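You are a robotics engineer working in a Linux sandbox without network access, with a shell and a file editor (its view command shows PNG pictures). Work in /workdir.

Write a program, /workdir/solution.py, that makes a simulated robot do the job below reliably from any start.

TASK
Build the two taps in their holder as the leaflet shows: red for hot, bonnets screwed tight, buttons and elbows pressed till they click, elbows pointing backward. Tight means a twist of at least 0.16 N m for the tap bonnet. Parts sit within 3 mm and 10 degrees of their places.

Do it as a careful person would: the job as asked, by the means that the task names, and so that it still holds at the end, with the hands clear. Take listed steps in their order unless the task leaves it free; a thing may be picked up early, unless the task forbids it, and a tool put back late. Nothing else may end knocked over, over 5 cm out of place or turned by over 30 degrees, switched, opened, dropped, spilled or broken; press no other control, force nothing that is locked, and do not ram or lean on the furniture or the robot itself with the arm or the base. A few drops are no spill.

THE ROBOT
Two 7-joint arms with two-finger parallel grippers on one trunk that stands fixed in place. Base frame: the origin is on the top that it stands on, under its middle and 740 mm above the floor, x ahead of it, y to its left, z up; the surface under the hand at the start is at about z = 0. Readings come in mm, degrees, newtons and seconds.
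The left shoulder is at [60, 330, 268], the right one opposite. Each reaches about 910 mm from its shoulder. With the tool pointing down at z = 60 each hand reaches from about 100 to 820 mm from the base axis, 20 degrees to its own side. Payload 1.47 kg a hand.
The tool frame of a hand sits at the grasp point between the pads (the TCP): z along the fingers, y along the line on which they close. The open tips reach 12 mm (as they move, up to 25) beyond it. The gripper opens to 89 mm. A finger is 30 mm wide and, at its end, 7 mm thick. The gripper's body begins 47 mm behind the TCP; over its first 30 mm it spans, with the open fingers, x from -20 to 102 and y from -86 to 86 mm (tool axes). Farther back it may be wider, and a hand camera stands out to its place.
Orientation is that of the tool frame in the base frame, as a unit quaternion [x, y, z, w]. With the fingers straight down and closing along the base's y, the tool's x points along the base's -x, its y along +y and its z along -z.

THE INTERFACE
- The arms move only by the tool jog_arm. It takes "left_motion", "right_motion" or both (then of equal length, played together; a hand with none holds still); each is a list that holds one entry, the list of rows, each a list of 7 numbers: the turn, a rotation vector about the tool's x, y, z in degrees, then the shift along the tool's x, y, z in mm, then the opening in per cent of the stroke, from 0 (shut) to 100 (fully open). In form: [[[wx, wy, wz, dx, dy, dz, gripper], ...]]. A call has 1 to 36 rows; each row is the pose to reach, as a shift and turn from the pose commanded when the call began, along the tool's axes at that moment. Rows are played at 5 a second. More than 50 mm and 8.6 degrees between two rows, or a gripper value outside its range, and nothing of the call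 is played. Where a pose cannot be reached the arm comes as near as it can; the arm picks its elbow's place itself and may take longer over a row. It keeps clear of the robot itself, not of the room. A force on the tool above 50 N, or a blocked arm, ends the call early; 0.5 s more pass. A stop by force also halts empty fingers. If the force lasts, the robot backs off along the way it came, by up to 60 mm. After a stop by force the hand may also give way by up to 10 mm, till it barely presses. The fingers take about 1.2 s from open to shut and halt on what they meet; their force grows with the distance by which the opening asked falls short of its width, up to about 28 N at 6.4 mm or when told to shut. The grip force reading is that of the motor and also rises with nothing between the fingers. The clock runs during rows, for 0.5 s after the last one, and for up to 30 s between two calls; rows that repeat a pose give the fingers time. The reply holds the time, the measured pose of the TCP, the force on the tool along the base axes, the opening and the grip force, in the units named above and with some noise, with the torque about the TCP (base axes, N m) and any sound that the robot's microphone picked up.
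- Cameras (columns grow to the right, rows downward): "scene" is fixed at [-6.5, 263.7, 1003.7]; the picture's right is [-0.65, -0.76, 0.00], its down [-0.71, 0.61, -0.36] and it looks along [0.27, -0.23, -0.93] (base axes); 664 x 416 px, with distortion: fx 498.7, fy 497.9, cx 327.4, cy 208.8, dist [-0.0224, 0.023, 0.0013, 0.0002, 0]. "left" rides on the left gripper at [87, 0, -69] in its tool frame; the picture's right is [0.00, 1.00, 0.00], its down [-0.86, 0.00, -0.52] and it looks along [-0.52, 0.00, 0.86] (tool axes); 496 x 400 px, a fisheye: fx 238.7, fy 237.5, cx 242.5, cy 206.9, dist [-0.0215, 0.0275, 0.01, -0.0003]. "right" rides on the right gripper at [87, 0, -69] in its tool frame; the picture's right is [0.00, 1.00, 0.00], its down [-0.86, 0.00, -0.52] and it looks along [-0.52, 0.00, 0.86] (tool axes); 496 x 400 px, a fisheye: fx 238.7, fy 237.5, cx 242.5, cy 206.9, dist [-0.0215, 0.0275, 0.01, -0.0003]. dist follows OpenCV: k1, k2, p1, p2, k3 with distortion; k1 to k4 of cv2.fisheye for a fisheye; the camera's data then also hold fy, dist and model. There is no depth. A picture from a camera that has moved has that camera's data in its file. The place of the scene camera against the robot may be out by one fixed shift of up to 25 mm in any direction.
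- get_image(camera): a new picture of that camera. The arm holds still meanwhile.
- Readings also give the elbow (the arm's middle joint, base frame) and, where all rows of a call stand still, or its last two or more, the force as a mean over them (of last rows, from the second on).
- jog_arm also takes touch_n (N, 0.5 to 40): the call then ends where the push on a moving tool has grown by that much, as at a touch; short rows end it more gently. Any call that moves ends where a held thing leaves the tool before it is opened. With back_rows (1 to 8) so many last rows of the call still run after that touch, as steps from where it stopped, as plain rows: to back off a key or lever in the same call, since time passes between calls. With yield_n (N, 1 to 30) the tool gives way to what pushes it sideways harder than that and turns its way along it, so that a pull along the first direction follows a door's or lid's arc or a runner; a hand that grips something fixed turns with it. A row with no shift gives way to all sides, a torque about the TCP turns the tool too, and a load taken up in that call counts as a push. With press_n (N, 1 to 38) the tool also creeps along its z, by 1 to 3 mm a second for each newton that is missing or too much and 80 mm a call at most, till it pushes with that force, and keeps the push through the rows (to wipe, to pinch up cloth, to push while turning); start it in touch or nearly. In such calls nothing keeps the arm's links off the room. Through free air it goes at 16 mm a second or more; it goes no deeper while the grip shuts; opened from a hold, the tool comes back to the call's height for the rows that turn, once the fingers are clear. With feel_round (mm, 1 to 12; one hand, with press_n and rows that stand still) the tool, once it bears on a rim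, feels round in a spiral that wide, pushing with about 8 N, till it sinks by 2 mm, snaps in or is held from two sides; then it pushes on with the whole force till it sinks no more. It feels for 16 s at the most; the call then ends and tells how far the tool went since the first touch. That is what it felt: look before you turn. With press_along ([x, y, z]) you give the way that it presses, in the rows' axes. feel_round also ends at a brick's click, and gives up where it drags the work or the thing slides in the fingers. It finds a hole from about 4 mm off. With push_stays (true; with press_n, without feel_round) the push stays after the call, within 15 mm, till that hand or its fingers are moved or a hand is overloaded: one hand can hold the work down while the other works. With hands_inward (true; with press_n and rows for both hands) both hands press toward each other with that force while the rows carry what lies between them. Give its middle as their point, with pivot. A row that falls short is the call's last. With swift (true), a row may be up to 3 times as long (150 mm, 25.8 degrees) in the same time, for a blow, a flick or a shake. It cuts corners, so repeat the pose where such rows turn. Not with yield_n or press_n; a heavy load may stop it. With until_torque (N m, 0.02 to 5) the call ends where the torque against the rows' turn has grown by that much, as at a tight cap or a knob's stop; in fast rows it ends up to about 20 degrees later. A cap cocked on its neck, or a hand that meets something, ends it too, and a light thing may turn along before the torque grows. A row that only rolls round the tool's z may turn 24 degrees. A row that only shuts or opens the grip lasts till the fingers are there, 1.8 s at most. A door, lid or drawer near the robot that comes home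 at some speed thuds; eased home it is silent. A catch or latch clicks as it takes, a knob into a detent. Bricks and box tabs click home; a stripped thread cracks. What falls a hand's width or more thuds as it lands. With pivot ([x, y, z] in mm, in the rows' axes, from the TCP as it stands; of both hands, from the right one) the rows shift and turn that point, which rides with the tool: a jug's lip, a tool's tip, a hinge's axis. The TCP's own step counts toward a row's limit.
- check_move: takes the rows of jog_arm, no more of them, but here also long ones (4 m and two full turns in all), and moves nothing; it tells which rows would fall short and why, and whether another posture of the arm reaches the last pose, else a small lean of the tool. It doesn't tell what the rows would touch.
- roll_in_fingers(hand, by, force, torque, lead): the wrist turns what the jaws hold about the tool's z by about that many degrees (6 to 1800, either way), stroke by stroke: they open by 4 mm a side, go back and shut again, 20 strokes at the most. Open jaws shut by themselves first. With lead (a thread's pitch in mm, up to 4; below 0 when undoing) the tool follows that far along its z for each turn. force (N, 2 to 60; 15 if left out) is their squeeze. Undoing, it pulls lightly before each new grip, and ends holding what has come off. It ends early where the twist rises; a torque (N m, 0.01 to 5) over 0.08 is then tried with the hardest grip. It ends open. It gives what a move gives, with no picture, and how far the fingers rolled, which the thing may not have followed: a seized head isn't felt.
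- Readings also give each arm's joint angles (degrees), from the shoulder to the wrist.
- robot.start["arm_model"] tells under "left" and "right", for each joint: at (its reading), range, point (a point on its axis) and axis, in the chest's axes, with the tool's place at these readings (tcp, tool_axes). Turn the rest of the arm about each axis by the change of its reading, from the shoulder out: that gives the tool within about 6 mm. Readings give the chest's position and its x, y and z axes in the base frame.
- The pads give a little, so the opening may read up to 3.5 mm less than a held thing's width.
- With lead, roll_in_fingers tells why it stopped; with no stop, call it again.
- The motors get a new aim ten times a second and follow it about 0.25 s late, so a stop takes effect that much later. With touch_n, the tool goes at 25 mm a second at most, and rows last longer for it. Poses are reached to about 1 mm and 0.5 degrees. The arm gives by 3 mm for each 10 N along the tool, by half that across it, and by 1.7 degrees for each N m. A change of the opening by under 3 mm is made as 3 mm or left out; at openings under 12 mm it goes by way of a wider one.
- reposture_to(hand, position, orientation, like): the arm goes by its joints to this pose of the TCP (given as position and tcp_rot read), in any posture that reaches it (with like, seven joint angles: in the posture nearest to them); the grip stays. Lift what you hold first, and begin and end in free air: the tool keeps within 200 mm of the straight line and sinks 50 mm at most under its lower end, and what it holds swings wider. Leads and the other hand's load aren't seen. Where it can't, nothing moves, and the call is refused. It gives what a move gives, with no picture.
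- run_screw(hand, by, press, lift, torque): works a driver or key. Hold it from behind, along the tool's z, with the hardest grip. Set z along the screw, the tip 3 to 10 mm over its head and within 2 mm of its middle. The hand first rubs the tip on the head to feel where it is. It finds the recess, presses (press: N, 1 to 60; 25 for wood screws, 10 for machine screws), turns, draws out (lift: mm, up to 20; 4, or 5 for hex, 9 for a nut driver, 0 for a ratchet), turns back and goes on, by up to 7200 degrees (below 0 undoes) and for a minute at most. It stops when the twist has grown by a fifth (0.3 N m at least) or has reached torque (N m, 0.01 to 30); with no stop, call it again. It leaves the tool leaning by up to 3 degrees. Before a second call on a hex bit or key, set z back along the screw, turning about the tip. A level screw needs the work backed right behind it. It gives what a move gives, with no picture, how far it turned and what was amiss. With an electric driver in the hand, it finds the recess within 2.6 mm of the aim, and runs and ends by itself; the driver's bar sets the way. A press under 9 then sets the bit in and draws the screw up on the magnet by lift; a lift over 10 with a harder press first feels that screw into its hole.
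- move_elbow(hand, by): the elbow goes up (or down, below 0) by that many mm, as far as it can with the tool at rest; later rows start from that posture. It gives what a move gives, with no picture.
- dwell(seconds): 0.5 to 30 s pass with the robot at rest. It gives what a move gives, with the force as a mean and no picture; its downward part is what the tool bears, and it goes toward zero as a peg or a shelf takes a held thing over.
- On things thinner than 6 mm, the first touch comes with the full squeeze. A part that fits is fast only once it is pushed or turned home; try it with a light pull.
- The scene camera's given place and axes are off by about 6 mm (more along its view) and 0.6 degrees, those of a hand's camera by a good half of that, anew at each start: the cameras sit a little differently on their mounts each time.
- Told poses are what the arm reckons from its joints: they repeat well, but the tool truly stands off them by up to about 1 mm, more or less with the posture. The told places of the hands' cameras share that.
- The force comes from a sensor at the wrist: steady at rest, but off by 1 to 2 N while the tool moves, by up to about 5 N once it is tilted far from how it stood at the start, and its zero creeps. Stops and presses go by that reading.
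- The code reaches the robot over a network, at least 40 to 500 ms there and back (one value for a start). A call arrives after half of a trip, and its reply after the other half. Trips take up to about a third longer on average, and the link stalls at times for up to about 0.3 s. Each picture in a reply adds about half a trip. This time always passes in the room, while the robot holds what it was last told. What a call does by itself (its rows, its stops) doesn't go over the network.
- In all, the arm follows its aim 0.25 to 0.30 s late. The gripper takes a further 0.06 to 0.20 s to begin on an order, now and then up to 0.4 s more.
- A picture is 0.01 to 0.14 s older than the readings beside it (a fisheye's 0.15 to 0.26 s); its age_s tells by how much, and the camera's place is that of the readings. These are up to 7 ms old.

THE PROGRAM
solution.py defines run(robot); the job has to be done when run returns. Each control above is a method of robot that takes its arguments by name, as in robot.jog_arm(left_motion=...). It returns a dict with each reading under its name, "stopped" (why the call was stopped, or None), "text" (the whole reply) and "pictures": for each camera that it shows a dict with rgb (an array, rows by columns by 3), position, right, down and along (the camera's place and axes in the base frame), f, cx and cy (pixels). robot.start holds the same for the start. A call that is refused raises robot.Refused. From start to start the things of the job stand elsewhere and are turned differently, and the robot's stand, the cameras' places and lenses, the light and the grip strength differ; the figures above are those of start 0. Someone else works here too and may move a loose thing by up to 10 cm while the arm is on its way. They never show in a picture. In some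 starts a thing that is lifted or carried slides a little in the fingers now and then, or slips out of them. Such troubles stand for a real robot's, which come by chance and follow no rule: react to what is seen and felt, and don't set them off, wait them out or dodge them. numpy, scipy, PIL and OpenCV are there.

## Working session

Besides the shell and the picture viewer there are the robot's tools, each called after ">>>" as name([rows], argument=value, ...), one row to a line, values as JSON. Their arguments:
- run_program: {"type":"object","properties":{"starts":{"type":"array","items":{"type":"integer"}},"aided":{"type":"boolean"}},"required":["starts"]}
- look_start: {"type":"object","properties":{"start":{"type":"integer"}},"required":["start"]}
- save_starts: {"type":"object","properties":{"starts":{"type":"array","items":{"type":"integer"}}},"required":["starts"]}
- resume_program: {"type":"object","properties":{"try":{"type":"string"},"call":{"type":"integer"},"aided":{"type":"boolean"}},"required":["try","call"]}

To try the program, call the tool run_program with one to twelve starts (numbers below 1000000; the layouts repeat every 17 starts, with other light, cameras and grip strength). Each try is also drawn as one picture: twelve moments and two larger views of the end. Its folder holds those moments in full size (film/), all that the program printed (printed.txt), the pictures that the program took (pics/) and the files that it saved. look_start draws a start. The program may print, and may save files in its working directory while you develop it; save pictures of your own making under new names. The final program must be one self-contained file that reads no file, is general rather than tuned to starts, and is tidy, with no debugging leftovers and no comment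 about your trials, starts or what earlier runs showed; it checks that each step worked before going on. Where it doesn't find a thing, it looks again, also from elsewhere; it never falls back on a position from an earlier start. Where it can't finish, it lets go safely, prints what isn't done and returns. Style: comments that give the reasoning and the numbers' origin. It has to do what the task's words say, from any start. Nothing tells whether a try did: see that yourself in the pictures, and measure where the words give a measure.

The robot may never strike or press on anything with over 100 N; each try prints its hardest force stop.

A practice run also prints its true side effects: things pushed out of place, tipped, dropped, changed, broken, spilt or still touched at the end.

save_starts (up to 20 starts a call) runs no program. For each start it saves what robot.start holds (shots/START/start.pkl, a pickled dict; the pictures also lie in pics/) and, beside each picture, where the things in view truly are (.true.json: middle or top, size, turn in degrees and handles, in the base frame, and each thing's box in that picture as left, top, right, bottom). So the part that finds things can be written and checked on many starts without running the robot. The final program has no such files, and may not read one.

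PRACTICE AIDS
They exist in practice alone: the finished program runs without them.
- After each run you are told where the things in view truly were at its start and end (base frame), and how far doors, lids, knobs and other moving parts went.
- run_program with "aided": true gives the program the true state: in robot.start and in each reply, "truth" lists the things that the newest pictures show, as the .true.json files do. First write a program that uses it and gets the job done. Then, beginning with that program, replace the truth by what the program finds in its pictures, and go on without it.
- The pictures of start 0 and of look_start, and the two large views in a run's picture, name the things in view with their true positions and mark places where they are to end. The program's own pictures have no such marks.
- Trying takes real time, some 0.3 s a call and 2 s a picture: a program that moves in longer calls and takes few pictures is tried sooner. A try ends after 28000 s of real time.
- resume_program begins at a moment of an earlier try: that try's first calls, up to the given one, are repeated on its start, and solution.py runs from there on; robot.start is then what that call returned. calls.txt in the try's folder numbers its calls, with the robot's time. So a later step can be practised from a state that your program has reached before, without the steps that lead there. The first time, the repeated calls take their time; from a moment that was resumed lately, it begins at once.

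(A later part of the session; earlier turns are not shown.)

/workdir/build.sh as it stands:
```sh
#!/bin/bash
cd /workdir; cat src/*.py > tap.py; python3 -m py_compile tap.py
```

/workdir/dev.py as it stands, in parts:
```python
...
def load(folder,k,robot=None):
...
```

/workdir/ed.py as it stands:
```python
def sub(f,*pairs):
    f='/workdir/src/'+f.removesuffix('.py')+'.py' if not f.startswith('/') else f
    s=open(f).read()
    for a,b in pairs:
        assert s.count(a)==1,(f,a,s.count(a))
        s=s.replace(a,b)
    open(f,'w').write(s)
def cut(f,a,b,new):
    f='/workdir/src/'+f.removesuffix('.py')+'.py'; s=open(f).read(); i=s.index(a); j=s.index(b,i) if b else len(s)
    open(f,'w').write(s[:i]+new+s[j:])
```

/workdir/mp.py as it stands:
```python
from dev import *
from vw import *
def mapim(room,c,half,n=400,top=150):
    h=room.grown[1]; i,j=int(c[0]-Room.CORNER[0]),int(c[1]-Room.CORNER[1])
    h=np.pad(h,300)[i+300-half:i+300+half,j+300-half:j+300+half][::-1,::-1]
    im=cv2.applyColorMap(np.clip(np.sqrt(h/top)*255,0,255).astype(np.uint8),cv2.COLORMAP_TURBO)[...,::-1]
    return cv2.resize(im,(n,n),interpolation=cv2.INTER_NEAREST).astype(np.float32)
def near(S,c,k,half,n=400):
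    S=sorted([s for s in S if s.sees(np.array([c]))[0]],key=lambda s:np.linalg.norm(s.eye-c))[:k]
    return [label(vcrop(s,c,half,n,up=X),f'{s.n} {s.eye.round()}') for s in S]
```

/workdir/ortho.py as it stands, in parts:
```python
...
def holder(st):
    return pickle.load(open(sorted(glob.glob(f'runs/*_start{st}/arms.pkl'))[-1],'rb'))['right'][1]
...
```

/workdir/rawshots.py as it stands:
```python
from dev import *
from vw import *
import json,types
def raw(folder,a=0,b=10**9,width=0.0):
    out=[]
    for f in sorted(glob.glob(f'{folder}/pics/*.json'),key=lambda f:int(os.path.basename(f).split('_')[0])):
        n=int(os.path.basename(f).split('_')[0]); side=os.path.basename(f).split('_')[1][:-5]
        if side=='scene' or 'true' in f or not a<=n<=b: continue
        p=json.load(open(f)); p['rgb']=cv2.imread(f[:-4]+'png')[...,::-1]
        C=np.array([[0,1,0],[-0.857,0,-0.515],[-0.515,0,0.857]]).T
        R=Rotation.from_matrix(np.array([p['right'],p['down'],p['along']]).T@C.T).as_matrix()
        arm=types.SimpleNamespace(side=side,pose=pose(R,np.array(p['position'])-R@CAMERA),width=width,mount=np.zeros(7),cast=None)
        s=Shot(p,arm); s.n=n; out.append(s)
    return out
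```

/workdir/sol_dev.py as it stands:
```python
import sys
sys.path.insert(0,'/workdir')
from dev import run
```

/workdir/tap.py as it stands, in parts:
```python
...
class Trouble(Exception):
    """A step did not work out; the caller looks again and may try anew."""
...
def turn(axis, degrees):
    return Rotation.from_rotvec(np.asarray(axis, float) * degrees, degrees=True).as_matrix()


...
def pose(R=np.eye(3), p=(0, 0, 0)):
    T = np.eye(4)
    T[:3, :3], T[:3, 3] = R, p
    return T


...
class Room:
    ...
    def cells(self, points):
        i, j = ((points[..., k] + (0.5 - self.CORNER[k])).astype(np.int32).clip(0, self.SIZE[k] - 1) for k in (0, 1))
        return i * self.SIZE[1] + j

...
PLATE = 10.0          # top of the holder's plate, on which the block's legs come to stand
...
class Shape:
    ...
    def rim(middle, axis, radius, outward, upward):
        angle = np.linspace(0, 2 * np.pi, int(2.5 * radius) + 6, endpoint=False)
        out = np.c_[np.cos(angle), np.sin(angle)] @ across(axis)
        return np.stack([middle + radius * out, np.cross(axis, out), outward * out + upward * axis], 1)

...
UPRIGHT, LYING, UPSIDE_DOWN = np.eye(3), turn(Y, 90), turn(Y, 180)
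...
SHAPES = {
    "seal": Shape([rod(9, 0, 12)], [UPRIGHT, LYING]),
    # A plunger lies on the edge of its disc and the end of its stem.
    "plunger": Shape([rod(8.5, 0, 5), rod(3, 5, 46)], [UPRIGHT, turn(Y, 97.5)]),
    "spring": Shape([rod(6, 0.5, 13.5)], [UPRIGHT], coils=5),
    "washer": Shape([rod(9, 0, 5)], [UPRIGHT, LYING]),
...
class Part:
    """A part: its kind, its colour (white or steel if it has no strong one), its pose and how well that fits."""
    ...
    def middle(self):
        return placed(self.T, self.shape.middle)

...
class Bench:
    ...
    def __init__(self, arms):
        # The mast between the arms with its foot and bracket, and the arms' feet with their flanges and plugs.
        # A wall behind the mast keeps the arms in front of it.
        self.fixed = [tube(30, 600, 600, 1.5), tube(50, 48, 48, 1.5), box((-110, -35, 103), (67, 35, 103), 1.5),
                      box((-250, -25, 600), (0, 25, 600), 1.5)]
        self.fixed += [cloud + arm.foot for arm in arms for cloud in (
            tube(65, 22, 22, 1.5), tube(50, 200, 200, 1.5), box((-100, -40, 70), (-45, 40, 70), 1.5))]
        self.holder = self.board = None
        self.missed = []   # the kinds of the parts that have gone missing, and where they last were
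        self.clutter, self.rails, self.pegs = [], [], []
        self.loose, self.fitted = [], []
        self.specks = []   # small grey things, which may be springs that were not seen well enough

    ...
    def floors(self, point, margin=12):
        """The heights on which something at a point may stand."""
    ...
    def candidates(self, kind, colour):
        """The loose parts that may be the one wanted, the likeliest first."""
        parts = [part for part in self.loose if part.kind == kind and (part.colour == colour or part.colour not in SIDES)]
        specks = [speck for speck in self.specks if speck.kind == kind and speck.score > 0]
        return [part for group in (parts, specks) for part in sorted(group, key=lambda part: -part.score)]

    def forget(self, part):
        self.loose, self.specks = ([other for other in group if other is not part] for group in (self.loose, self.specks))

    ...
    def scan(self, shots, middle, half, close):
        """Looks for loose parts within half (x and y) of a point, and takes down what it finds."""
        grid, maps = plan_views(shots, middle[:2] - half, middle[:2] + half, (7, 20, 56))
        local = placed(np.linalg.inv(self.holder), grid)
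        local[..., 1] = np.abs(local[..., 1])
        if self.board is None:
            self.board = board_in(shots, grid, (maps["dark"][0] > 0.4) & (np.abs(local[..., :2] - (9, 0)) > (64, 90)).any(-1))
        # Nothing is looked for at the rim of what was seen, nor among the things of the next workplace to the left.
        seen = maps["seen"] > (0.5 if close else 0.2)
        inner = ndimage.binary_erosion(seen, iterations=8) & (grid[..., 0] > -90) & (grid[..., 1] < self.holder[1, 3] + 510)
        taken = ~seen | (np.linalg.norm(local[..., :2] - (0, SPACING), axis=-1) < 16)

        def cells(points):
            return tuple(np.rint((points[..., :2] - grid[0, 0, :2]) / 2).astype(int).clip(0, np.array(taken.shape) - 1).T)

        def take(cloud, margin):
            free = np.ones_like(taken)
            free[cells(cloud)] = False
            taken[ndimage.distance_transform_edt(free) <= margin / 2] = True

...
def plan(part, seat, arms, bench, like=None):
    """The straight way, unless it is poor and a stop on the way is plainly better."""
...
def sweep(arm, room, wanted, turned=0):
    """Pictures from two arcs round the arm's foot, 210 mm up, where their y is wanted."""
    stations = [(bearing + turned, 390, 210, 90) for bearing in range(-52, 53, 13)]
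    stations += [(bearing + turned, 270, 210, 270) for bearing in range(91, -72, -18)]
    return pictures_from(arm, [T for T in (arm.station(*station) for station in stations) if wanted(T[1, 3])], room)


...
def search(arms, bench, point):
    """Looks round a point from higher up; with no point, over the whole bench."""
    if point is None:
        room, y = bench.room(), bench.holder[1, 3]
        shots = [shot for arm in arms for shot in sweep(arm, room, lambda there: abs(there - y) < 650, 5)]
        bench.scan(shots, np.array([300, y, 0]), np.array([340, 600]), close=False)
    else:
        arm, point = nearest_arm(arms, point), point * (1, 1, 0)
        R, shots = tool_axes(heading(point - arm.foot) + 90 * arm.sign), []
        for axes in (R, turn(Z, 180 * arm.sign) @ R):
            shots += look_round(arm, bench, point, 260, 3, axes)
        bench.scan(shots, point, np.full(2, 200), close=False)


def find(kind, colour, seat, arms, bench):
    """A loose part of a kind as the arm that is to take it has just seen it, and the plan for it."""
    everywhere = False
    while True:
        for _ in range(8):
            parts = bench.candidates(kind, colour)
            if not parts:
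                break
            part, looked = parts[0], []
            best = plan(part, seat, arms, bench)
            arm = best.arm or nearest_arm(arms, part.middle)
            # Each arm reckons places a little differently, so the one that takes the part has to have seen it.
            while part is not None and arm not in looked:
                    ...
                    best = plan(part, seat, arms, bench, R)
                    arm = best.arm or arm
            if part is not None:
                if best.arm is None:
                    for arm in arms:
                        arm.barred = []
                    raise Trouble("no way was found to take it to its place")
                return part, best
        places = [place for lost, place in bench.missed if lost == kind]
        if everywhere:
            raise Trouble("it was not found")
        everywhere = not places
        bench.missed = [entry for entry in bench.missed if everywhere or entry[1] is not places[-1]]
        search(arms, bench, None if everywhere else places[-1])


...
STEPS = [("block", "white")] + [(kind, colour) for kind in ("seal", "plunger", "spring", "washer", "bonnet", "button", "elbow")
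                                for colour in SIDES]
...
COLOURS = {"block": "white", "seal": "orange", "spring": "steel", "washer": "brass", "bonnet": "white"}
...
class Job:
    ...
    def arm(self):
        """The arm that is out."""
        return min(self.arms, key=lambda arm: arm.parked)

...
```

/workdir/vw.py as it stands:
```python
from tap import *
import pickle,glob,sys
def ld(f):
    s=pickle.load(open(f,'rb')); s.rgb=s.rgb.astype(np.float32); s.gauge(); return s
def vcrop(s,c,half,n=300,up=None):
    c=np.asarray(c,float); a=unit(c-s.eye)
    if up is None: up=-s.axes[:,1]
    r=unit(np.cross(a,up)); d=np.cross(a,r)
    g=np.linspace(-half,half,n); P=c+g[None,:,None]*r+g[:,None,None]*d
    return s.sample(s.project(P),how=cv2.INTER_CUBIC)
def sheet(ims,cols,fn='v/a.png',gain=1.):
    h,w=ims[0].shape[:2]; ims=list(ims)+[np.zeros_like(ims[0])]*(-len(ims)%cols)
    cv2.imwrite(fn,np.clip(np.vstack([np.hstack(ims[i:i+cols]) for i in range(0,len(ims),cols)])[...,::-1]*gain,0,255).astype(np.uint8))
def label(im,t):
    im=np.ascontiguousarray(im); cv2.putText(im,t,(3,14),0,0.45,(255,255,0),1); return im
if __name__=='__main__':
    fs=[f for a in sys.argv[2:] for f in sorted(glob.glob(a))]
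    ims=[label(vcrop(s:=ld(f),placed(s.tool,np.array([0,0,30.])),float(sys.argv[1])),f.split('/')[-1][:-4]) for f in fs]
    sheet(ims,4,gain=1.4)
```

View /workdir/v/a.png

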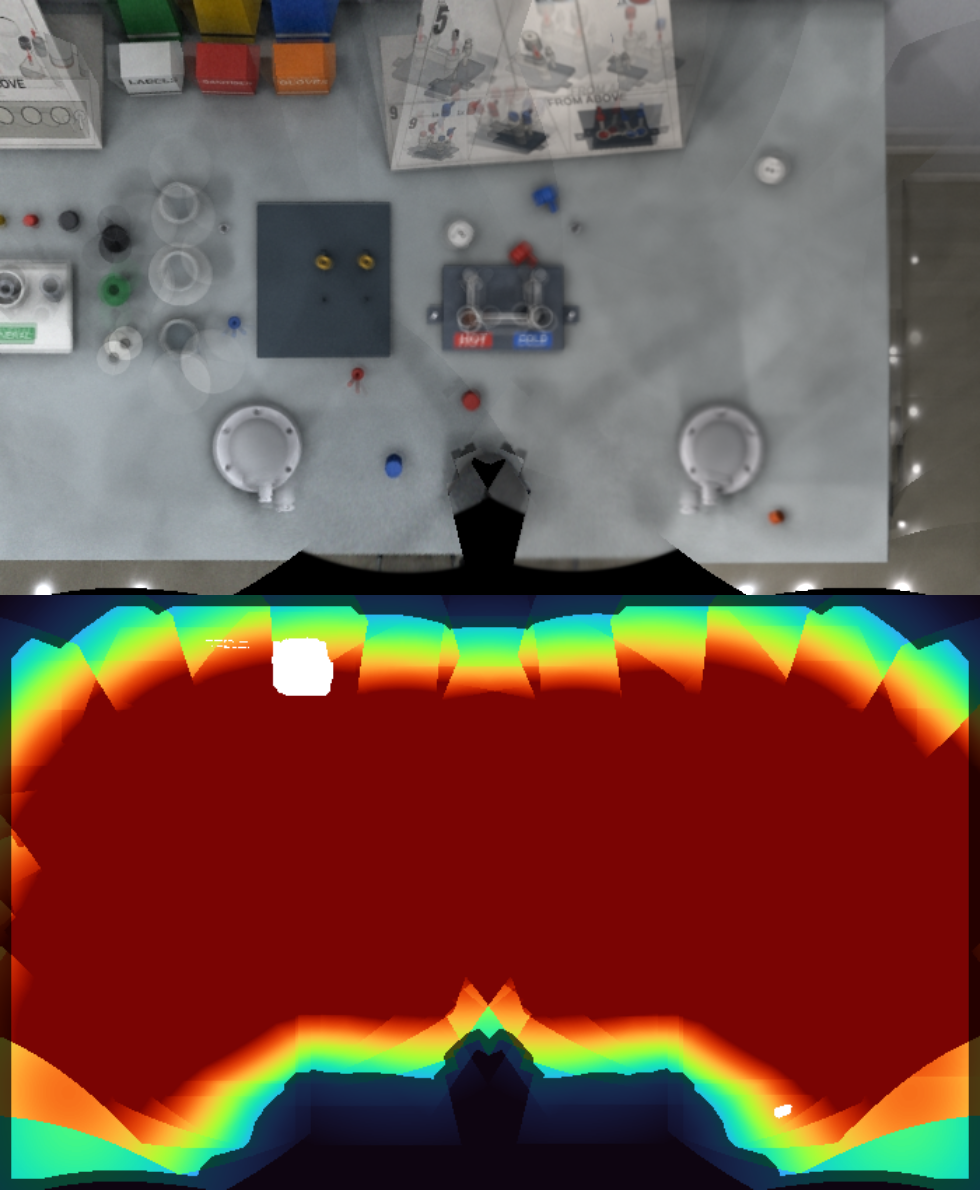

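```bash
cd /workdir && cat mc.py; cat src/65_grasp.py
```

```text
# planner coverage on random placements in real maps
from diag import *
def scene(run,k): return load(run,k)[1]
def sample(seed):
    rng=np.random.default_rng(seed)
    while True:
        run=f'runs/030_start{rng.choice([136,137,138,140,142,146,147,148,150,151,152])}'; k=rng.choice([0,1,2,3,4,5,6,9,10,11,12,13,14])
        if os.path.exists(f'{run}/state{k:02d}.pkl'): break
    job=scene(run,k); b=job.bench; kind,col=STEPS[k]; c=b.candidates(kind,col)
    if c: b.forget(c[0])
    room=b.room(); sh=SHAPES[kind]
    while True:
        p=np.array([rng.uniform(20,600),b.holder[1,3]+rng.uniform(-450,400),0]); fl=b.floors(p,25 if kind!='block' else 70)
        if len(fl)>1 or fl[0]==PLATE or min(np.linalg.norm(p-a.foot) for a in job.arms)<88+45*(kind=='block'): continue
        rests=sh.rests+[pose(LYING,(-7,0,6))]*(kind=='spring'); rest=rests[rng.integers(2) if kind=='elbow' or (kind!='block' and rng.random()<.2) else 0]
        part=Part(kind,COLOURS.get(kind,col),pose(turn(Z,rng.uniform(0,360)),p+fl[0]*Z)@rest,1.)
        if room.grown[14].take(room.cells(part.cloud)).max()<=fl[0]+.5: break
    b.loose.append(part); return job,part,job.seat(kind,col),run[-3:],k
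if __name__=='__main__':
    seeds=range(*map(int,sys.argv[1].split(':'))) if ':' in sys.argv[1] else map(int,sys.argv[1:])
    for seed in seeds:
        job,part,seat,run,k=sample(seed); t=time.time(); P=plan(part,seat,job.arms,job.bench)
        print(seed,run,part.kind,'up' if part.T[2,2]>.9 else 'lie',part.middle[:2].round(),'FAIL' if P.arm is None else f"{'relay' if P.stop is not None else 'direct'} {P.worth:.1f}",f'{time.time()-t:.0f}s',flush=True)

# ---------------------------------------------------------------- choosing a grip

# The stretch of its axis on which the pads take a part, and its width there. The block goes by its web.
GRIPS = {"block": (26, 42, 8), "seal": (0.5, 11.5, 18), "plunger": (8, 45, 6), "spring": (0, 14, 13), "washer": (0, 5, 18),
         "bonnet": (2, 22, 34.5), "button": (0.5, 13.5, 24), "elbow": (0.5, 13, 21)}
# Heights of a part's lower end over the holder's foot: where it enters or is entered, where it comes to rest
# by its weight, and the highest at which it is guided well enough to be let go.
SEATS = {"block": (26, 10, 12), "seal": (66, 38, 61.5), "plunger": (66, 50, 58), "spring": (96, 55, 84),
         "washer": (96, 69.5, 84), "bonnet": (77, 64, 66.5), "button": (96, 89, 91), "elbow": (60, 51.5, 56)}
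TWO_ENDED = ("seal", "spring", "washer")   # these go in either way up


class Grip:
    """A way to hold a part: its pose in the tool frame, its width there and the opening that the fingers need round it."""

    def __init__(self, part, held, width, spare, worth):
        self.part, self.held, self.worth = part, held, worth
        self.width, self.open = width, width + spare

    @property
    def pick(self):
        return self.tool_for(self.part.T)

    def tool_for(self, T):
        """Where the tool stands when the part has the pose, or the poses, T."""
        return T @ np.linalg.inv(self.held)


def leaning(T):
    return np.degrees(np.arccos(np.clip(-T[..., 2, 2], -1, 1)))


def pad_spots(width):
    """Places on the pads, and a little beyond their edges, where the middle of a grip may lie."""
    return np.array([(x, 0, reach(width) - z) for x in np.arange(-18, 18.1, 1) for z in np.arange(-6, 15.1, 0.5)])


def finger_headrooms(fingers, R, origin, spots, room):
    """Headrooms of the fingers with the origin on each spot. Raising the hand only adds to them, so few need looking up."""
    level, shifts = unit(np.cross(R[:, 1], Z)), -spots @ R.T
    used, which = np.unique(np.rint(shifts @ level), return_inverse=True)
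    return room.headrooms(fingers @ R.T + origin + used[:, None, None] * level)[which] + shifts[:, 2:]


def finger_room(fingers, R, origin, spots, room):
    """From 0 to 2, how much room the fingers have beside and under them; far below 0 where it is too little."""
    rooms = finger_headrooms(fingers, R, origin, spots, room)
    margin = room.widest(rooms, 1.2)
    return np.where(margin >= 2, np.minimum(margin, 8) / 8 + np.minimum(rooms[:, 1], 3) / 3, -np.inf)


def in_the_way(cloud, spots, width, spare):
    """For each spot, whether something of the part, given about the grip's middle, stands out where the fingers come."""
    wide = cloud[(np.abs(cloud[:, 1]) > width / 2 + 1) & (np.abs(cloud[:, 1]) < width / 2 + spare / 2 + 15)]
    wide = np.unique(np.rint(wide * (1, 0, 1)), axis=0) + spots[:, None]
    return ((np.abs(wide[..., 0]) < PAD + 2) & (wide[..., 2] < reach(width) + 2)).any(1)


def best_spots(worth, spots, spare):
    """The best spot. In a tight place the pads' corners are offered too, which put the hand off to either side."""
    sides = (-1, 0, 1) if spare < 10 else (0,)
    return [k for k in {np.argmax(np.where(worth > 0, worth + 0.12 * side * spots[:, 0], -np.inf)) for side in sides} if worth[k] > 0]


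def grips(part, seat, room, leans, spare):
    """Ways to hold a part that leave the fingers room both where it lies and at its seat.

    The fingers close square to the part's axis, from any side and with any lean. A lying part is
    taken by a corner of the pads and goes in with the hand leaning the other way. With no seat,
    the part is only to be moved on the bench.
    """
    low, high, width = GRIPS[part.kind]
    _, rest, highest = SEATS[part.kind]
    tip, middle, grid = reach(width), (low + high) / 2 * Z, pad_spots(width)
    fingers, shut = finger_points(width, width + spare), finger_points(width)
    stretch = np.arange(low + 0.125, high, 0.25) - middle[2]
    yaws = (90, -90) if part.kind == "block" else heading(part.T[2, :3]) + np.arange(0, 360, 15)
    found = []
    for lean in leans:
        axes = [R for R in (tool_axes(yaw, lean) for yaw in yaws)
                if leaning(part.T[:3, :3] @ R) < 62 and abs(part.T[2, :3] @ R[:, 1]) < 0.2]
        if not axes:
            continue
        on_pad = grid[:, None] + stretch[:, None] * axes[0][2]
        overlap = 0.25 * ((np.abs(on_pad[..., 0]) < PAD - 0.5) & (on_pad[..., 2] < tip)).sum(1)
        hold = 3 * np.minimum(overlap / min(high - low - 1, 14), 1) ** 0.5 - np.abs(grid[:, 0]) / 30
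        # How low the part gets at its seat before the fingers meet something, from the best side.
        lowest = rest if seat is None else np.min([
            0.5 - finger_headrooms(shut, seat[:3, :3] @ tool_axes(yaw, lean), seat[:3, 3] + middle, grid, room)[:, 0]
            for yaw in range(0, 360, 45)], 0)
        hold -= 0.7 * np.clip((lowest - rest) / (highest - rest), 0, 1) ** 6
        good = (overlap >= min(3.9, 0.55 * (high - low))) & (lowest <= highest)
        spots, hold = grid[good], hold[good]
        for R in axes if good.any() else ():
            blocked = in_the_way((part.shape.cloud - middle) @ R, spots, width, spare)
            worth = hold + finger_room(fingers, part.T[:3, :3] @ R, placed(part.T, middle), spots, room) - 9 * blocked
            slant = (leaning(part.T[:3, :3] @ R) if seat is None else abs(lean)) / 90
            found += [Grip(part, pose(R.T, spots[k] - middle @ R), width, spare, worth[k] - slant - slant ** 2)
                      for k in best_spots(worth, spots, spare)]
    return found


def outer_grips(part, room, spare):
    """More ways to hold a part just to move it: by the outermost points of it or of one piece, wherever those face each other."""
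    found, pieces = [], part.shape.pieces if 1 < len(part.shape.pieces) < 4 else []
    for piece, yaw in itertools.product([part.shape.cloud, *pieces], heading(part.T[:3, 2]) + np.arange(0, 360, 15)):
        cloud, closing = placed(part.T, piece), tool_axes(yaw)[:, 1]
        along = cloud @ closing
        width, sides = np.ptp(along), [cloud[np.abs(along - end) < 1.2] for end in (along.min(), along.max())]
        middle = (sides[0].mean(0) + sides[1].mean(0)) / 2
        # The pads' friction is 0.4; the line from contact to contact stays within that.
        if width > 60 or unit(sides[1].mean(0) - middle) @ closing < 0.955:
            continue
        spots, fingers = pad_spots(width), finger_points(width, width + spare)
        for lean in range(-30, 61, 10):
            R = tool_axes(yaw, lean)
            on_pad = [(side[::len(side) // 40 + 1] - middle) @ R + spots[:, None] for side in sides]
            share = np.min([((np.abs(side[..., 0]) < PAD - 1) & (side[..., 2] < reach(width) - 1)).mean(1) for side in on_pad], 0)
            share *= ~in_the_way((part.cloud - middle) @ R, spots, width, spare)
            worth = np.where(share > 0.35, 2.5 * share ** 0.5 + finger_room(fingers, R, middle, spots, room), 0)
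            for k in best_spots(worth, spots, spare):
                held = np.linalg.inv(pose(R, middle - R @ spots[k])) @ part.T
                found.append(Grip(part, held, width, spare, worth[k] - abs(lean) / 90 - (lean / 90) ** 2))
    return found


def merits(arm, poses, width, room):
    """For tool poses: a merit for the hand's room and the arm's posture, and the posture. Cramped ones are a last resort."""
    margin = room.elbowroom(placed(poses, hand_points(width)), 4)
    q, merit = np.zeros((len(poses), 7)), np.full(len(poses), -np.inf)
    fits = margin >= 3
    if fits.any():
        # The hand also has to get there, from behind and from above.
        off = standing_off(poses[fits])
        q[fits], merit[fits] = arm.postures(poses[fits], room, off, pose(p=50 * Z) @ off)
    return np.where(merit > CRAMPED, merit + np.minimum(margin, 25) / 25 - (merit < 0) * (2 - 8 * merit.clip(-1)), -np.inf), q


def release_heights(grip, seats, room):
    """For each way of turning the part on its seat, the lowest that it gets before the fingers meet something."""
    tools = grip.tool_for(seats)
    fingers = np.r_[finger_points(grip.width, grip.open), finger_points(grip.open) - STANDOFF / 2 * Z]
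    return np.maximum(SEATS[grip.part.kind][1], 0.5 - room.headroom(placed(tools, fingers), 1))


def best_seating(arm, grip, seat, room, q_from, slack=0.0):
    """The best turn of the held part on its seat, as (worth, the part's pose when it is let go); None if there is none."""
    kind = grip.part.kind
    _, rest, highest = SEATS[kind]
    spins = np.array([0] if kind == "block" else range(-180, 180, 15))
    seats = np.array([seat @ pose(turn(Z, spin)) for spin in spins])
    heights = release_heights(grip, seats, room)
    seats[:, 2, 3] += heights
    seats, spins, heights = (array[heights <= highest + slack] for array in (seats, spins, heights))
    if not len(seats):
        return None
    merit, q = merits(arm, grip.tool_for(seats), grip.open, room)
    # An elbow that is set on askew has to be turned afterwards.
    worth = merit - (heights - rest) / (highest - rest) - np.abs(q[:, 6] - q_from[6]) / 400 - (kind == "elbow") * (spins != 0) * 0.7
    return (worth.max(), seats[worth.argmax()]) if np.isfinite(worth.max()) else None


def picks(part, seat, arms, bench, like=None):
    """Lists of ways to pick a part up, as (worth, arm, grip, posture), the best first.

    A grip straight along the part's axis is the surest, so those come first; last come ways in which the
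    fingers open less. With like, the hand's turn stays near that one.
    """
    room, whole, ways_up = bench.room(without=part), bench.room(), [part]
    if part.kind in TWO_ENDED and part.T[2, 2] < 0.7:
        ways_up.append(part.end_for_end())
    leans = range(-150, 151, 10) if seat is None else range(-90, 91, 10)
    for leans, spare in (((0,), 14), (leans, 14), (leans, 8)):
        ways, choices = [grip for way_up in ways_up for grip in grips(way_up, seat, room, leans, spare)], []
        if seat is None and len(leans) > 1:
            ways += outer_grips(part, room, spare)
        for width in {round(grip.open) for grip in ways}:
            alike = [grip for grip in ways if round(grip.open) == width]
            poses = np.array([grip.pick for grip in alike])
            clear = whole.elbowroom(placed(standing_off(poses), np.r_[finger_points(width), hand_points(width)]), 2) >= 1
            for arm in arms:
                merit, q = merits(arm, poses, width, room)
                merit -= np.linalg.norm(poses[:, :2, 3] - arm.foot[:2], axis=1) / 1000 + 0.5 * (spare < 10)
                if like is not None:
                    merit -= np.linalg.norm(rotvec(like.T @ poses[:, :3, :3]), axis=1) / 200
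                choices += [(grip.worth + merit[k], arm, grip, q[k]) for k, grip in enumerate(alike) if clear[k] and np.isfinite(merit[k])]
        yield sorted(choices, key=lambda choice: -choice[0])


class Plan:
    """Which arm takes a part, how, and to which pose on the bench if it cannot go straight to its seat."""

    def __init__(self, worth=-np.inf, arm=None, grip=None, stop=None):
        self.worth, self.arm, self.grip, self.stop = worth, arm, grip, stop


def direct(part, seat, arms, bench, like=None):
    """The best way to take a part straight to its seat. An easy one is worth about 8, a bare one 3."""
    room, best = bench.room(without=part), Plan()
    for choices, enough in zip(picks(part, seat, arms, bench, like), (6.5, 4.5, 0)):
        tried = set()
        for worth, arm, grip, q in choices:
            # For a round part the seat looks the same from each side, so one grip of each lean tells for all.
            sort = arm.side, round(grip.held[0, 2], 1), 0 if part.shape.round else round(grip.held[1, 0], 1)
            if sort not in tried and worth + 2 > best.worth:
                tried.add(sort)
                seating = best_seating(arm, grip, seat, room, q)
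                if seating and worth + seating[0] > best.worth:
                    best = Plan(worth + seating[0], arm, grip)
        if best.worth > enough:
            break
    return best


def on_bench(grip, R):
    """The held part's pose when the tool, turned as R, brings it down over the origin, and how far it has left to fall."""
    T = pose(R) @ grip.held
    cloud = placed(T, grip.part.shape.cloud)
    fall = max(cloud[:, 2].min() - (finger_points(grip.width, grip.open) @ R[2]).min() + 1, 0)
    return shifted(T, -np.r_[cloud.mean(0)[:2], cloud[:, 2].min() - fall]), fall


def relay(part, seat, arms, bench, like=None):
    """The best way to move a part to a clearing, turned so that it can be taken to its seat from there.

    A part that stands on its head is laid on its side by swinging the hand from one lean to the other.
    """
    room, best, choices = bench.room(without=part), Plan(), []
    swings = (90, -90) if part.T[2, 2] < -0.7 and part.kind not in TWO_ENDED else (0,)
    for worth, arm, grip, _ in itertools.chain(*picks(part, None, arms, bench, like)):
        for R in (grip.pick[:3, :3] @ turn(Y, swing) for swing in swings):
            T, fall = on_bench(grip, R)
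            if leaning(R) < 62 and fall < 16:
                choices.append((worth - fall / 10, arm, grip, T, fall))
    choices = sorted(choices, key=lambda choice: -choice[0])[:30]
    for place in bench.clearings(room)[:4] if choices else ():
        for yaw in range(0, 360, 45):
            shift = pose(turn(Z, yaw), place)
            poses = shift @ np.array([grip.tool_for(T) for _, _, grip, T, _ in choices])
            merit = {arm: merits(arm, poses, 40, room)[0] for arm in {choice[1] for choice in choices}}
            first, arm, grip, T, fall = max(((worth + merit[arm][k] - abs(wrap(yaw)) / 400, arm, *rest)
                                             for k, (worth, arm, *rest) in enumerate(choices)), key=lambda choice: choice[0])
            if first > best.worth:
                second = direct(Part(part.kind, part.colour, shifted(shift @ T, -fall * Z)), seat, arms, bench).worth
                # The worse of the two moves counts most.
                worth = 0.8 * min(first, second) + 0.2 * max(first, second)
                if worth > best.worth:
                    best = Plan(worth, arm, grip, shift @ T)
        if best.worth > 5.5:
            break
    return best


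def plan(part, seat, arms, bench, like=None):
    """The straight way, unless it is poor and a stop on the way is plainly better."""
    best = direct(part, seat, arms, bench, like)
    if best.worth < 4.5:
        other = relay(part, seat, arms, bench, like)
        best = other if other.worth > best.worth + 1 else best
    return best
```

```bash
cd /workdir && cat > mc2.py <<'EOF'
# planner coverage for parts that have rolled to the rim of the bench
from diag import *
def sample(seed):
    rng=np.random.default_rng(seed)
    while True:
        run=f'runs/037_start{rng.integers(204,216)}'; k=rng.choice([1,2,3,4,5,7,8,9,11,12,13,14])
        if os.path.exists(f'{run}/state{k:02d}.pkl'): break
    job=load(run,k)[1]; b=job.bench; kind,col=STEPS[k]; c=b.candidates(kind,col)
    if c: b.forget(c[0])
    room=b.room(); sh=SHAPES[kind]; hx,hy=b.holder[:2,3]
    while True:
        p=np.array([rng.uniform(hx-360,hx+430),hy+rng.uniform(-540,500),0]); fl=b.floors(p,25)
        if 30<p[0]<hx+200 and abs(p[1]-hy)<450: continue
        if len(fl)>1 or fl[0]==PLATE: continue
        rests=sh.rests+[pose(LYING,(-7,0,6))]*(kind=='spring'); rest=rests[rng.integers(len(rests))]
        part=Part(kind,COLOURS.get(kind,col),pose(turn(Z,rng.uniform(0,360)),p+fl[0]*Z)@rest,1.)
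        if room.grown[3].take(room.cells(part.cloud)).max()<=fl[0]+.5: break
    b.loose.append(part); return job,part,job.seat(kind,col),run[-3:],k
if __name__=='__main__':
    seeds=range(*map(int,sys.argv[1].split(':'))) if ':' in sys.argv[1] else map(int,sys.argv[1:])
    for seed in seeds:
        job,part,seat,run,k=sample(seed); t=time.time(); P=plan(part,seat,job.arms,job.bench)
        print(seed,run,part.kind,f'{part.T[2,2]:.0f}',part.middle[:2].round(),'hx',job.bench.holder[:2,3].round(),'FAIL' if P.arm is None else f"{P.arm.side[0]} {'relay' if P.stop is not None else 'direct'} {P.worth:.1f}",f'{time.time()-t:.0f}s',flush=True)
EOF
export OMP_NUM_THREADS=1; (timeout 500 python3 mc2.py 0:30 > v/m1.txt 2>&1 &) ; timeout 500 python3 mc2.py 30:60 > v/m2.txt 2>&1; sleep 20; cat v/m1.txt v/m2.txt | cut -c1-100
```

```text
0 214 bonnet 1 [ 101. -467.] hx [248.  30.] r direct 8.2 2s
1 209 washer 0 [-41. 273.] hx [297.  29.] l relay 0.2 3s
2 214 plunger -0 [-40. 114.] hx [248.  30.] l relay 5.8 12s
3 213 seal 0 [-61. 603.] hx [298. 130.] l relay 4.8 32s
4 212 elbow 0 [562. 513.] hx [298.  30.] l relay 6.0 10s
5 212 button 1 [ -26. -460.] hx [298.  30.] r direct 7.7 2s
6 209 washer 0 [  35. -457.] hx [297.  29.] r direct 6.9 0s
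7 215 bonnet 1 [ -27. -473.] hx [298.  30.] r direct 8.3 2s
8 212 plunger -0 [ 163. -493.] hx [298.  30.] r direct 4.5 0s
9 209 elbow 1 [ 320. -443.] hx [297.  29.] r direct 7.8 0s
10 213 elbow -1 [533. 450.] hx [298. 130.] l relay 6.3 16s
11 205 seal 0 [ 157. -423.] hx [298.  31.] r relay 4.4 32s
12 211 plunger 1 [ 29. 423.] hx [298.  31.] l direct 7.5 1s
13 214 elbow 0 [501. 509.] hx [248.  30.] l relay 6.5 12s
14 205 button 1 [ 528. -443.] hx [298.  31.] r direct 8.3 0s
15 215 button 1 [-48. 414.] hx [298.  30.] l direct 7.4 1s
16 210 washer 0 [ 573. -418.] hx [299. -70.] r relay 6.6 6s
17 212 elbow 0 [ -50. -246.] hx [298.  30.] r relay 6.6 13s
18 214 spring 1 [ -16. -184.] hx [248.  30.] r direct 7.3 2s
19 211 washer 1 [506. 303.] hx [298.  31.] l direct 7.9 0s
20 214 plunger -0 [ -56. -407.] hx [248.  30.] r direct 5.1 1s
21 207 button 0 [  9. 146.] hx [298.  30.] l direct 7.0 0s
22 213 spring 0 [-22.  87.] hx [298. 130.] l direct 4.9 1s
23 209 bonnet 1 [ 524. -492.] hx [297.  29.] r direct 8.0 1s
24 208 plunger -0 [-87. 375.] hx [248.  80.] l direct 5.0 0s
30 205 plunger 1 [ 13. 494.] hx [298.  31.] l direct 8.4 2s
31 210 elbow 0 [-8. 90.] hx [299. -70.] l relay 6.4 14s
32 214 seal 1 [ -80. -267.] hx [248.  30.] r direct 5.5 1s
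33 214 washer 0 [ -73. -392.] hx [248.  30.] r direct 7.0 0s
34 204 seal 1 [ 527. -257.] hx [198.  31.] r direct 5.8 1s
35 205 spring 1 [ 580. -340.] hx [298.  31.] r direct 7.0 1s
36 208 plunger 1 [ 580. -204.] hx [248.  80.] r direct 5.1 1s
37 205 button 0 [ 461. -438.] hx [298.  31.] r direct 7.4 1s
38 206 washer 1 [ -4. 254.] hx [298.  29.] l direct 0.6 5s
39 215 washer 0 [ 563. -353.] hx [298.  30.] l direct 7.3 1s
40 210 button 1 [-14. 108.] hx [299. -70.] l direct 7.2 0s
41 213 button 0 [517. 486.] hx [298. 130.] l relay 7.7 7s
42 205 button 0 [ 376. -443.] hx [298.  31.] r direct 7.3 1s
43 210 bonnet 1 [ -27. -589.] hx [299. -70.] r direct 8.4 0s
44 212 seal 0 [568. 426.] hx [298.  30.] l relay 4.7 26s
45 215 washer 0 [ 436. -462.] hx [298.  30.] r direct 6.1 1s
46 210 elbow -1 [516. 194.] hx [299. -70.] l relay 6.6 19s
47 205 button 0 [531. 315.] hx [298.  31.] l relay 7.6 6s
48 205 spring 0 [ 10. 104.] hx [298.  31.] l relay 6.1 8s
49 214 bonnet 0 [ 406. -496.] hx [248.  30.] r relay 7.5 8s
50 213 button 0 [ 449. -342.] hx [298. 130.] r direct 6.8 1s
51 208 elbow 0 [ 513. -300.] hx [248.  80.] r relay 6.7 15s
52 215 bonnet 1 [-57.  62.] hx [298.  30.] l direct 6.9 1s
53 213 seal 1 [ 234. -325.] hx [298. 130.] l direct 5.6 2s
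54 207 plunger -0 [ 348. -428.] hx [298.  30.] r direct 4.9 1s
55 215 button 1 [ -29. -157.] hx [298.  30.] r direct 7.7 1s
56 208 button 0 [-98. 560.] hx [248.  80.] l direct 7.2 1s
57 213 washer 0 [ 448. -336.] hx [298. 130.] r direct 6.4 1s
58 210 plunger -0 [-55. 100.] hx [299. -70.] l relay 5.5 12s
59 213 bonnet -1 [ 591. -288.] hx [298. 130.] r relay 7.1 6s
```

```bash
cd /workdir && cat > e1.py <<'EOF'
from ed import *
sub('70_survey',
('''        room, y = bench.room(), bench.holder[1, 3]
        shots = [shot for arm in arms for shot in sweep(arm, room, lambda there: abs(there - y) < 650, 5)]
        bench.scan(shots, np.array([300, y, 0]), np.array([340, 600]), close=False)
''','''        # Each sweep is made from other places than the one before. A dropped part may roll right to the bench's rim.
        bench.sweeps += 1
        room, (x, y) = bench.room(), bench.holder[:2, 3]
        shots = [shot for arm in arms for shot in sweep(arm, room, lambda there: abs(there - y) < 650, 5 * bench.sweeps % 13)]
        bench.scan(shots, np.array([x + 45, y, 0]), np.array([420, 580]), close=False)
'''),
('''    everywhere = False
    while True:
''','''    sought, farther = [], [None] + [arm.foot * (-0.5, 0.5, 0) for arm in arms]
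    while True:
'''),
('''        places = [place for lost, place in bench.missed if lost == kind]
        if everywhere:
            raise Trouble("it was not found")
        everywhere = not places
        bench.missed = [entry for entry in bench.missed if everywhere or entry[1] is not places[-1]]
        search(arms, bench, None if everywhere else places[-1])''',
'''        # Each place from which one has gone is searched once, then the whole bench, then the nooks beside the mast.
        places = [place for lost, place in bench.missed if lost == kind and all(np.linalg.norm(place - other) > 40 for other in sought)]
        if not places and not farther:
            raise Trouble("it was not found")
        sought += places[-1:]
        bench.missed = [(lost, place) for lost, place in bench.missed if not any(place is other for other in sought)]
        search(arms, bench, places[-1] if places else farther.pop(0))'''))
sub('60_finding',
('''        self.clutter, self.rails, self.pegs = [], [], []
''','''        self.sweeps = 0    # how often the whole bench has been searched for one
        self.clutter, self.rails, self.pegs = [], [], []
'''),
('''        # Nothing is looked for at the rim of what was seen, nor among the things of the next workplace to the left.
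        seen = maps["seen"] > (0.5 if close else 0.2)
        inner = ndimage.binary_erosion(seen, iterations=8) & (grid[..., 0] > -90) & (grid[..., 1] < self.holder[1, 3] + 510)
''','''        # Nothing is looked for at the rim of what was seen, nor off the bench, which ends 345 mm in front of
        # the holder and 550 to its right, nor among the things of the next workplace to the left.
        seen, off = maps["seen"] > (0.5 if close else 0.2), grid - self.holder[:3, 3]
        inner = ndimage.binary_erosion(seen, iterations=8) & (off[..., 0] > -345) & (off[..., 1] > -545) & (off[..., 1] < 510)
'''))
EOF
python3 e1.py && ./build.sh && cat > t318.py <<'EOF'
from rawshots import *
n,job=load('runs/034_start148',2); b=job.bench
print(b.holder[:3,3]); b.loose=[]; b.specks=[]
S=raw('runs/039_start318',399,523)
x,y=b.holder[:2,3]; t=time.time()
b.scan(S,np.array([x + 45, y, 0]), np.array([420, 580]), close=False)
print(time.time()-t)
for p in b.loose: print(p.kind,p.colour,p.middle,round(p.T[2,2],1),round(p.score,2))
print([(s.middle.round(),round(s.score,2)) for s in b.specks if s.score>0])
EOF
python3 t318.py; export OMP_NUM_THREADS=1; timeout 100 python3 -c "
import faulthandler; faulthandler.dump_traceback_later(80)
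from mc2 import *
job,part,seat,run,k=sample(25); print(run,k,part.kind,part.middle,flush=True); t=time.time(); P=plan(part,seat,job.arms,job.bench); print(P.worth,time.time()-t)" 2>&1 | tail -8
```

```text
[247.9 -19.3  -0.1]
7.6810243129730225
seal orange [ -38.4 -419.1    9. ] 0.0 0.55
washer brass [325.8 176.3   8.5] 1.0 0.94
washer brass [325.3 236.7   8.5] 1.0 0.92
button red [126.4  26.    7. ] 1.0 0.51
plunger red [164.8 187.6  12.7] 1.0 0.58
elbow red [335.2 -46.1  10.1] 0.0 0.47
button blue [ 37.8 137.2   7. ] 1.0 0.51
plunger blue [238.  364.4  12.7] 1.0 0.6
elbow blue [415.3 -80.6  10.1] 0.0 0.52
bonnet white [ 453.7 -404.5   11.7] 1.0 0.65
bonnet white [359.7  43.9  11.7] 1.0 0.55
[(array([ 373., -123.,    7.]), np.float64(0.63)), (array([371., 381.,   7.]), np.float64(0.53)), (array([195., 143.,  13.]), np.float64(0.08)), (array([ 57., -51.,   7.]), np.float64(0.23))]
210 2 seal [ -61.2 -384.8    9. ]
4.216227722906598 30.90520668029785
```

```bash
cd /workdir && cp sol_dev.py solution.py
```

```text
(no output)
```

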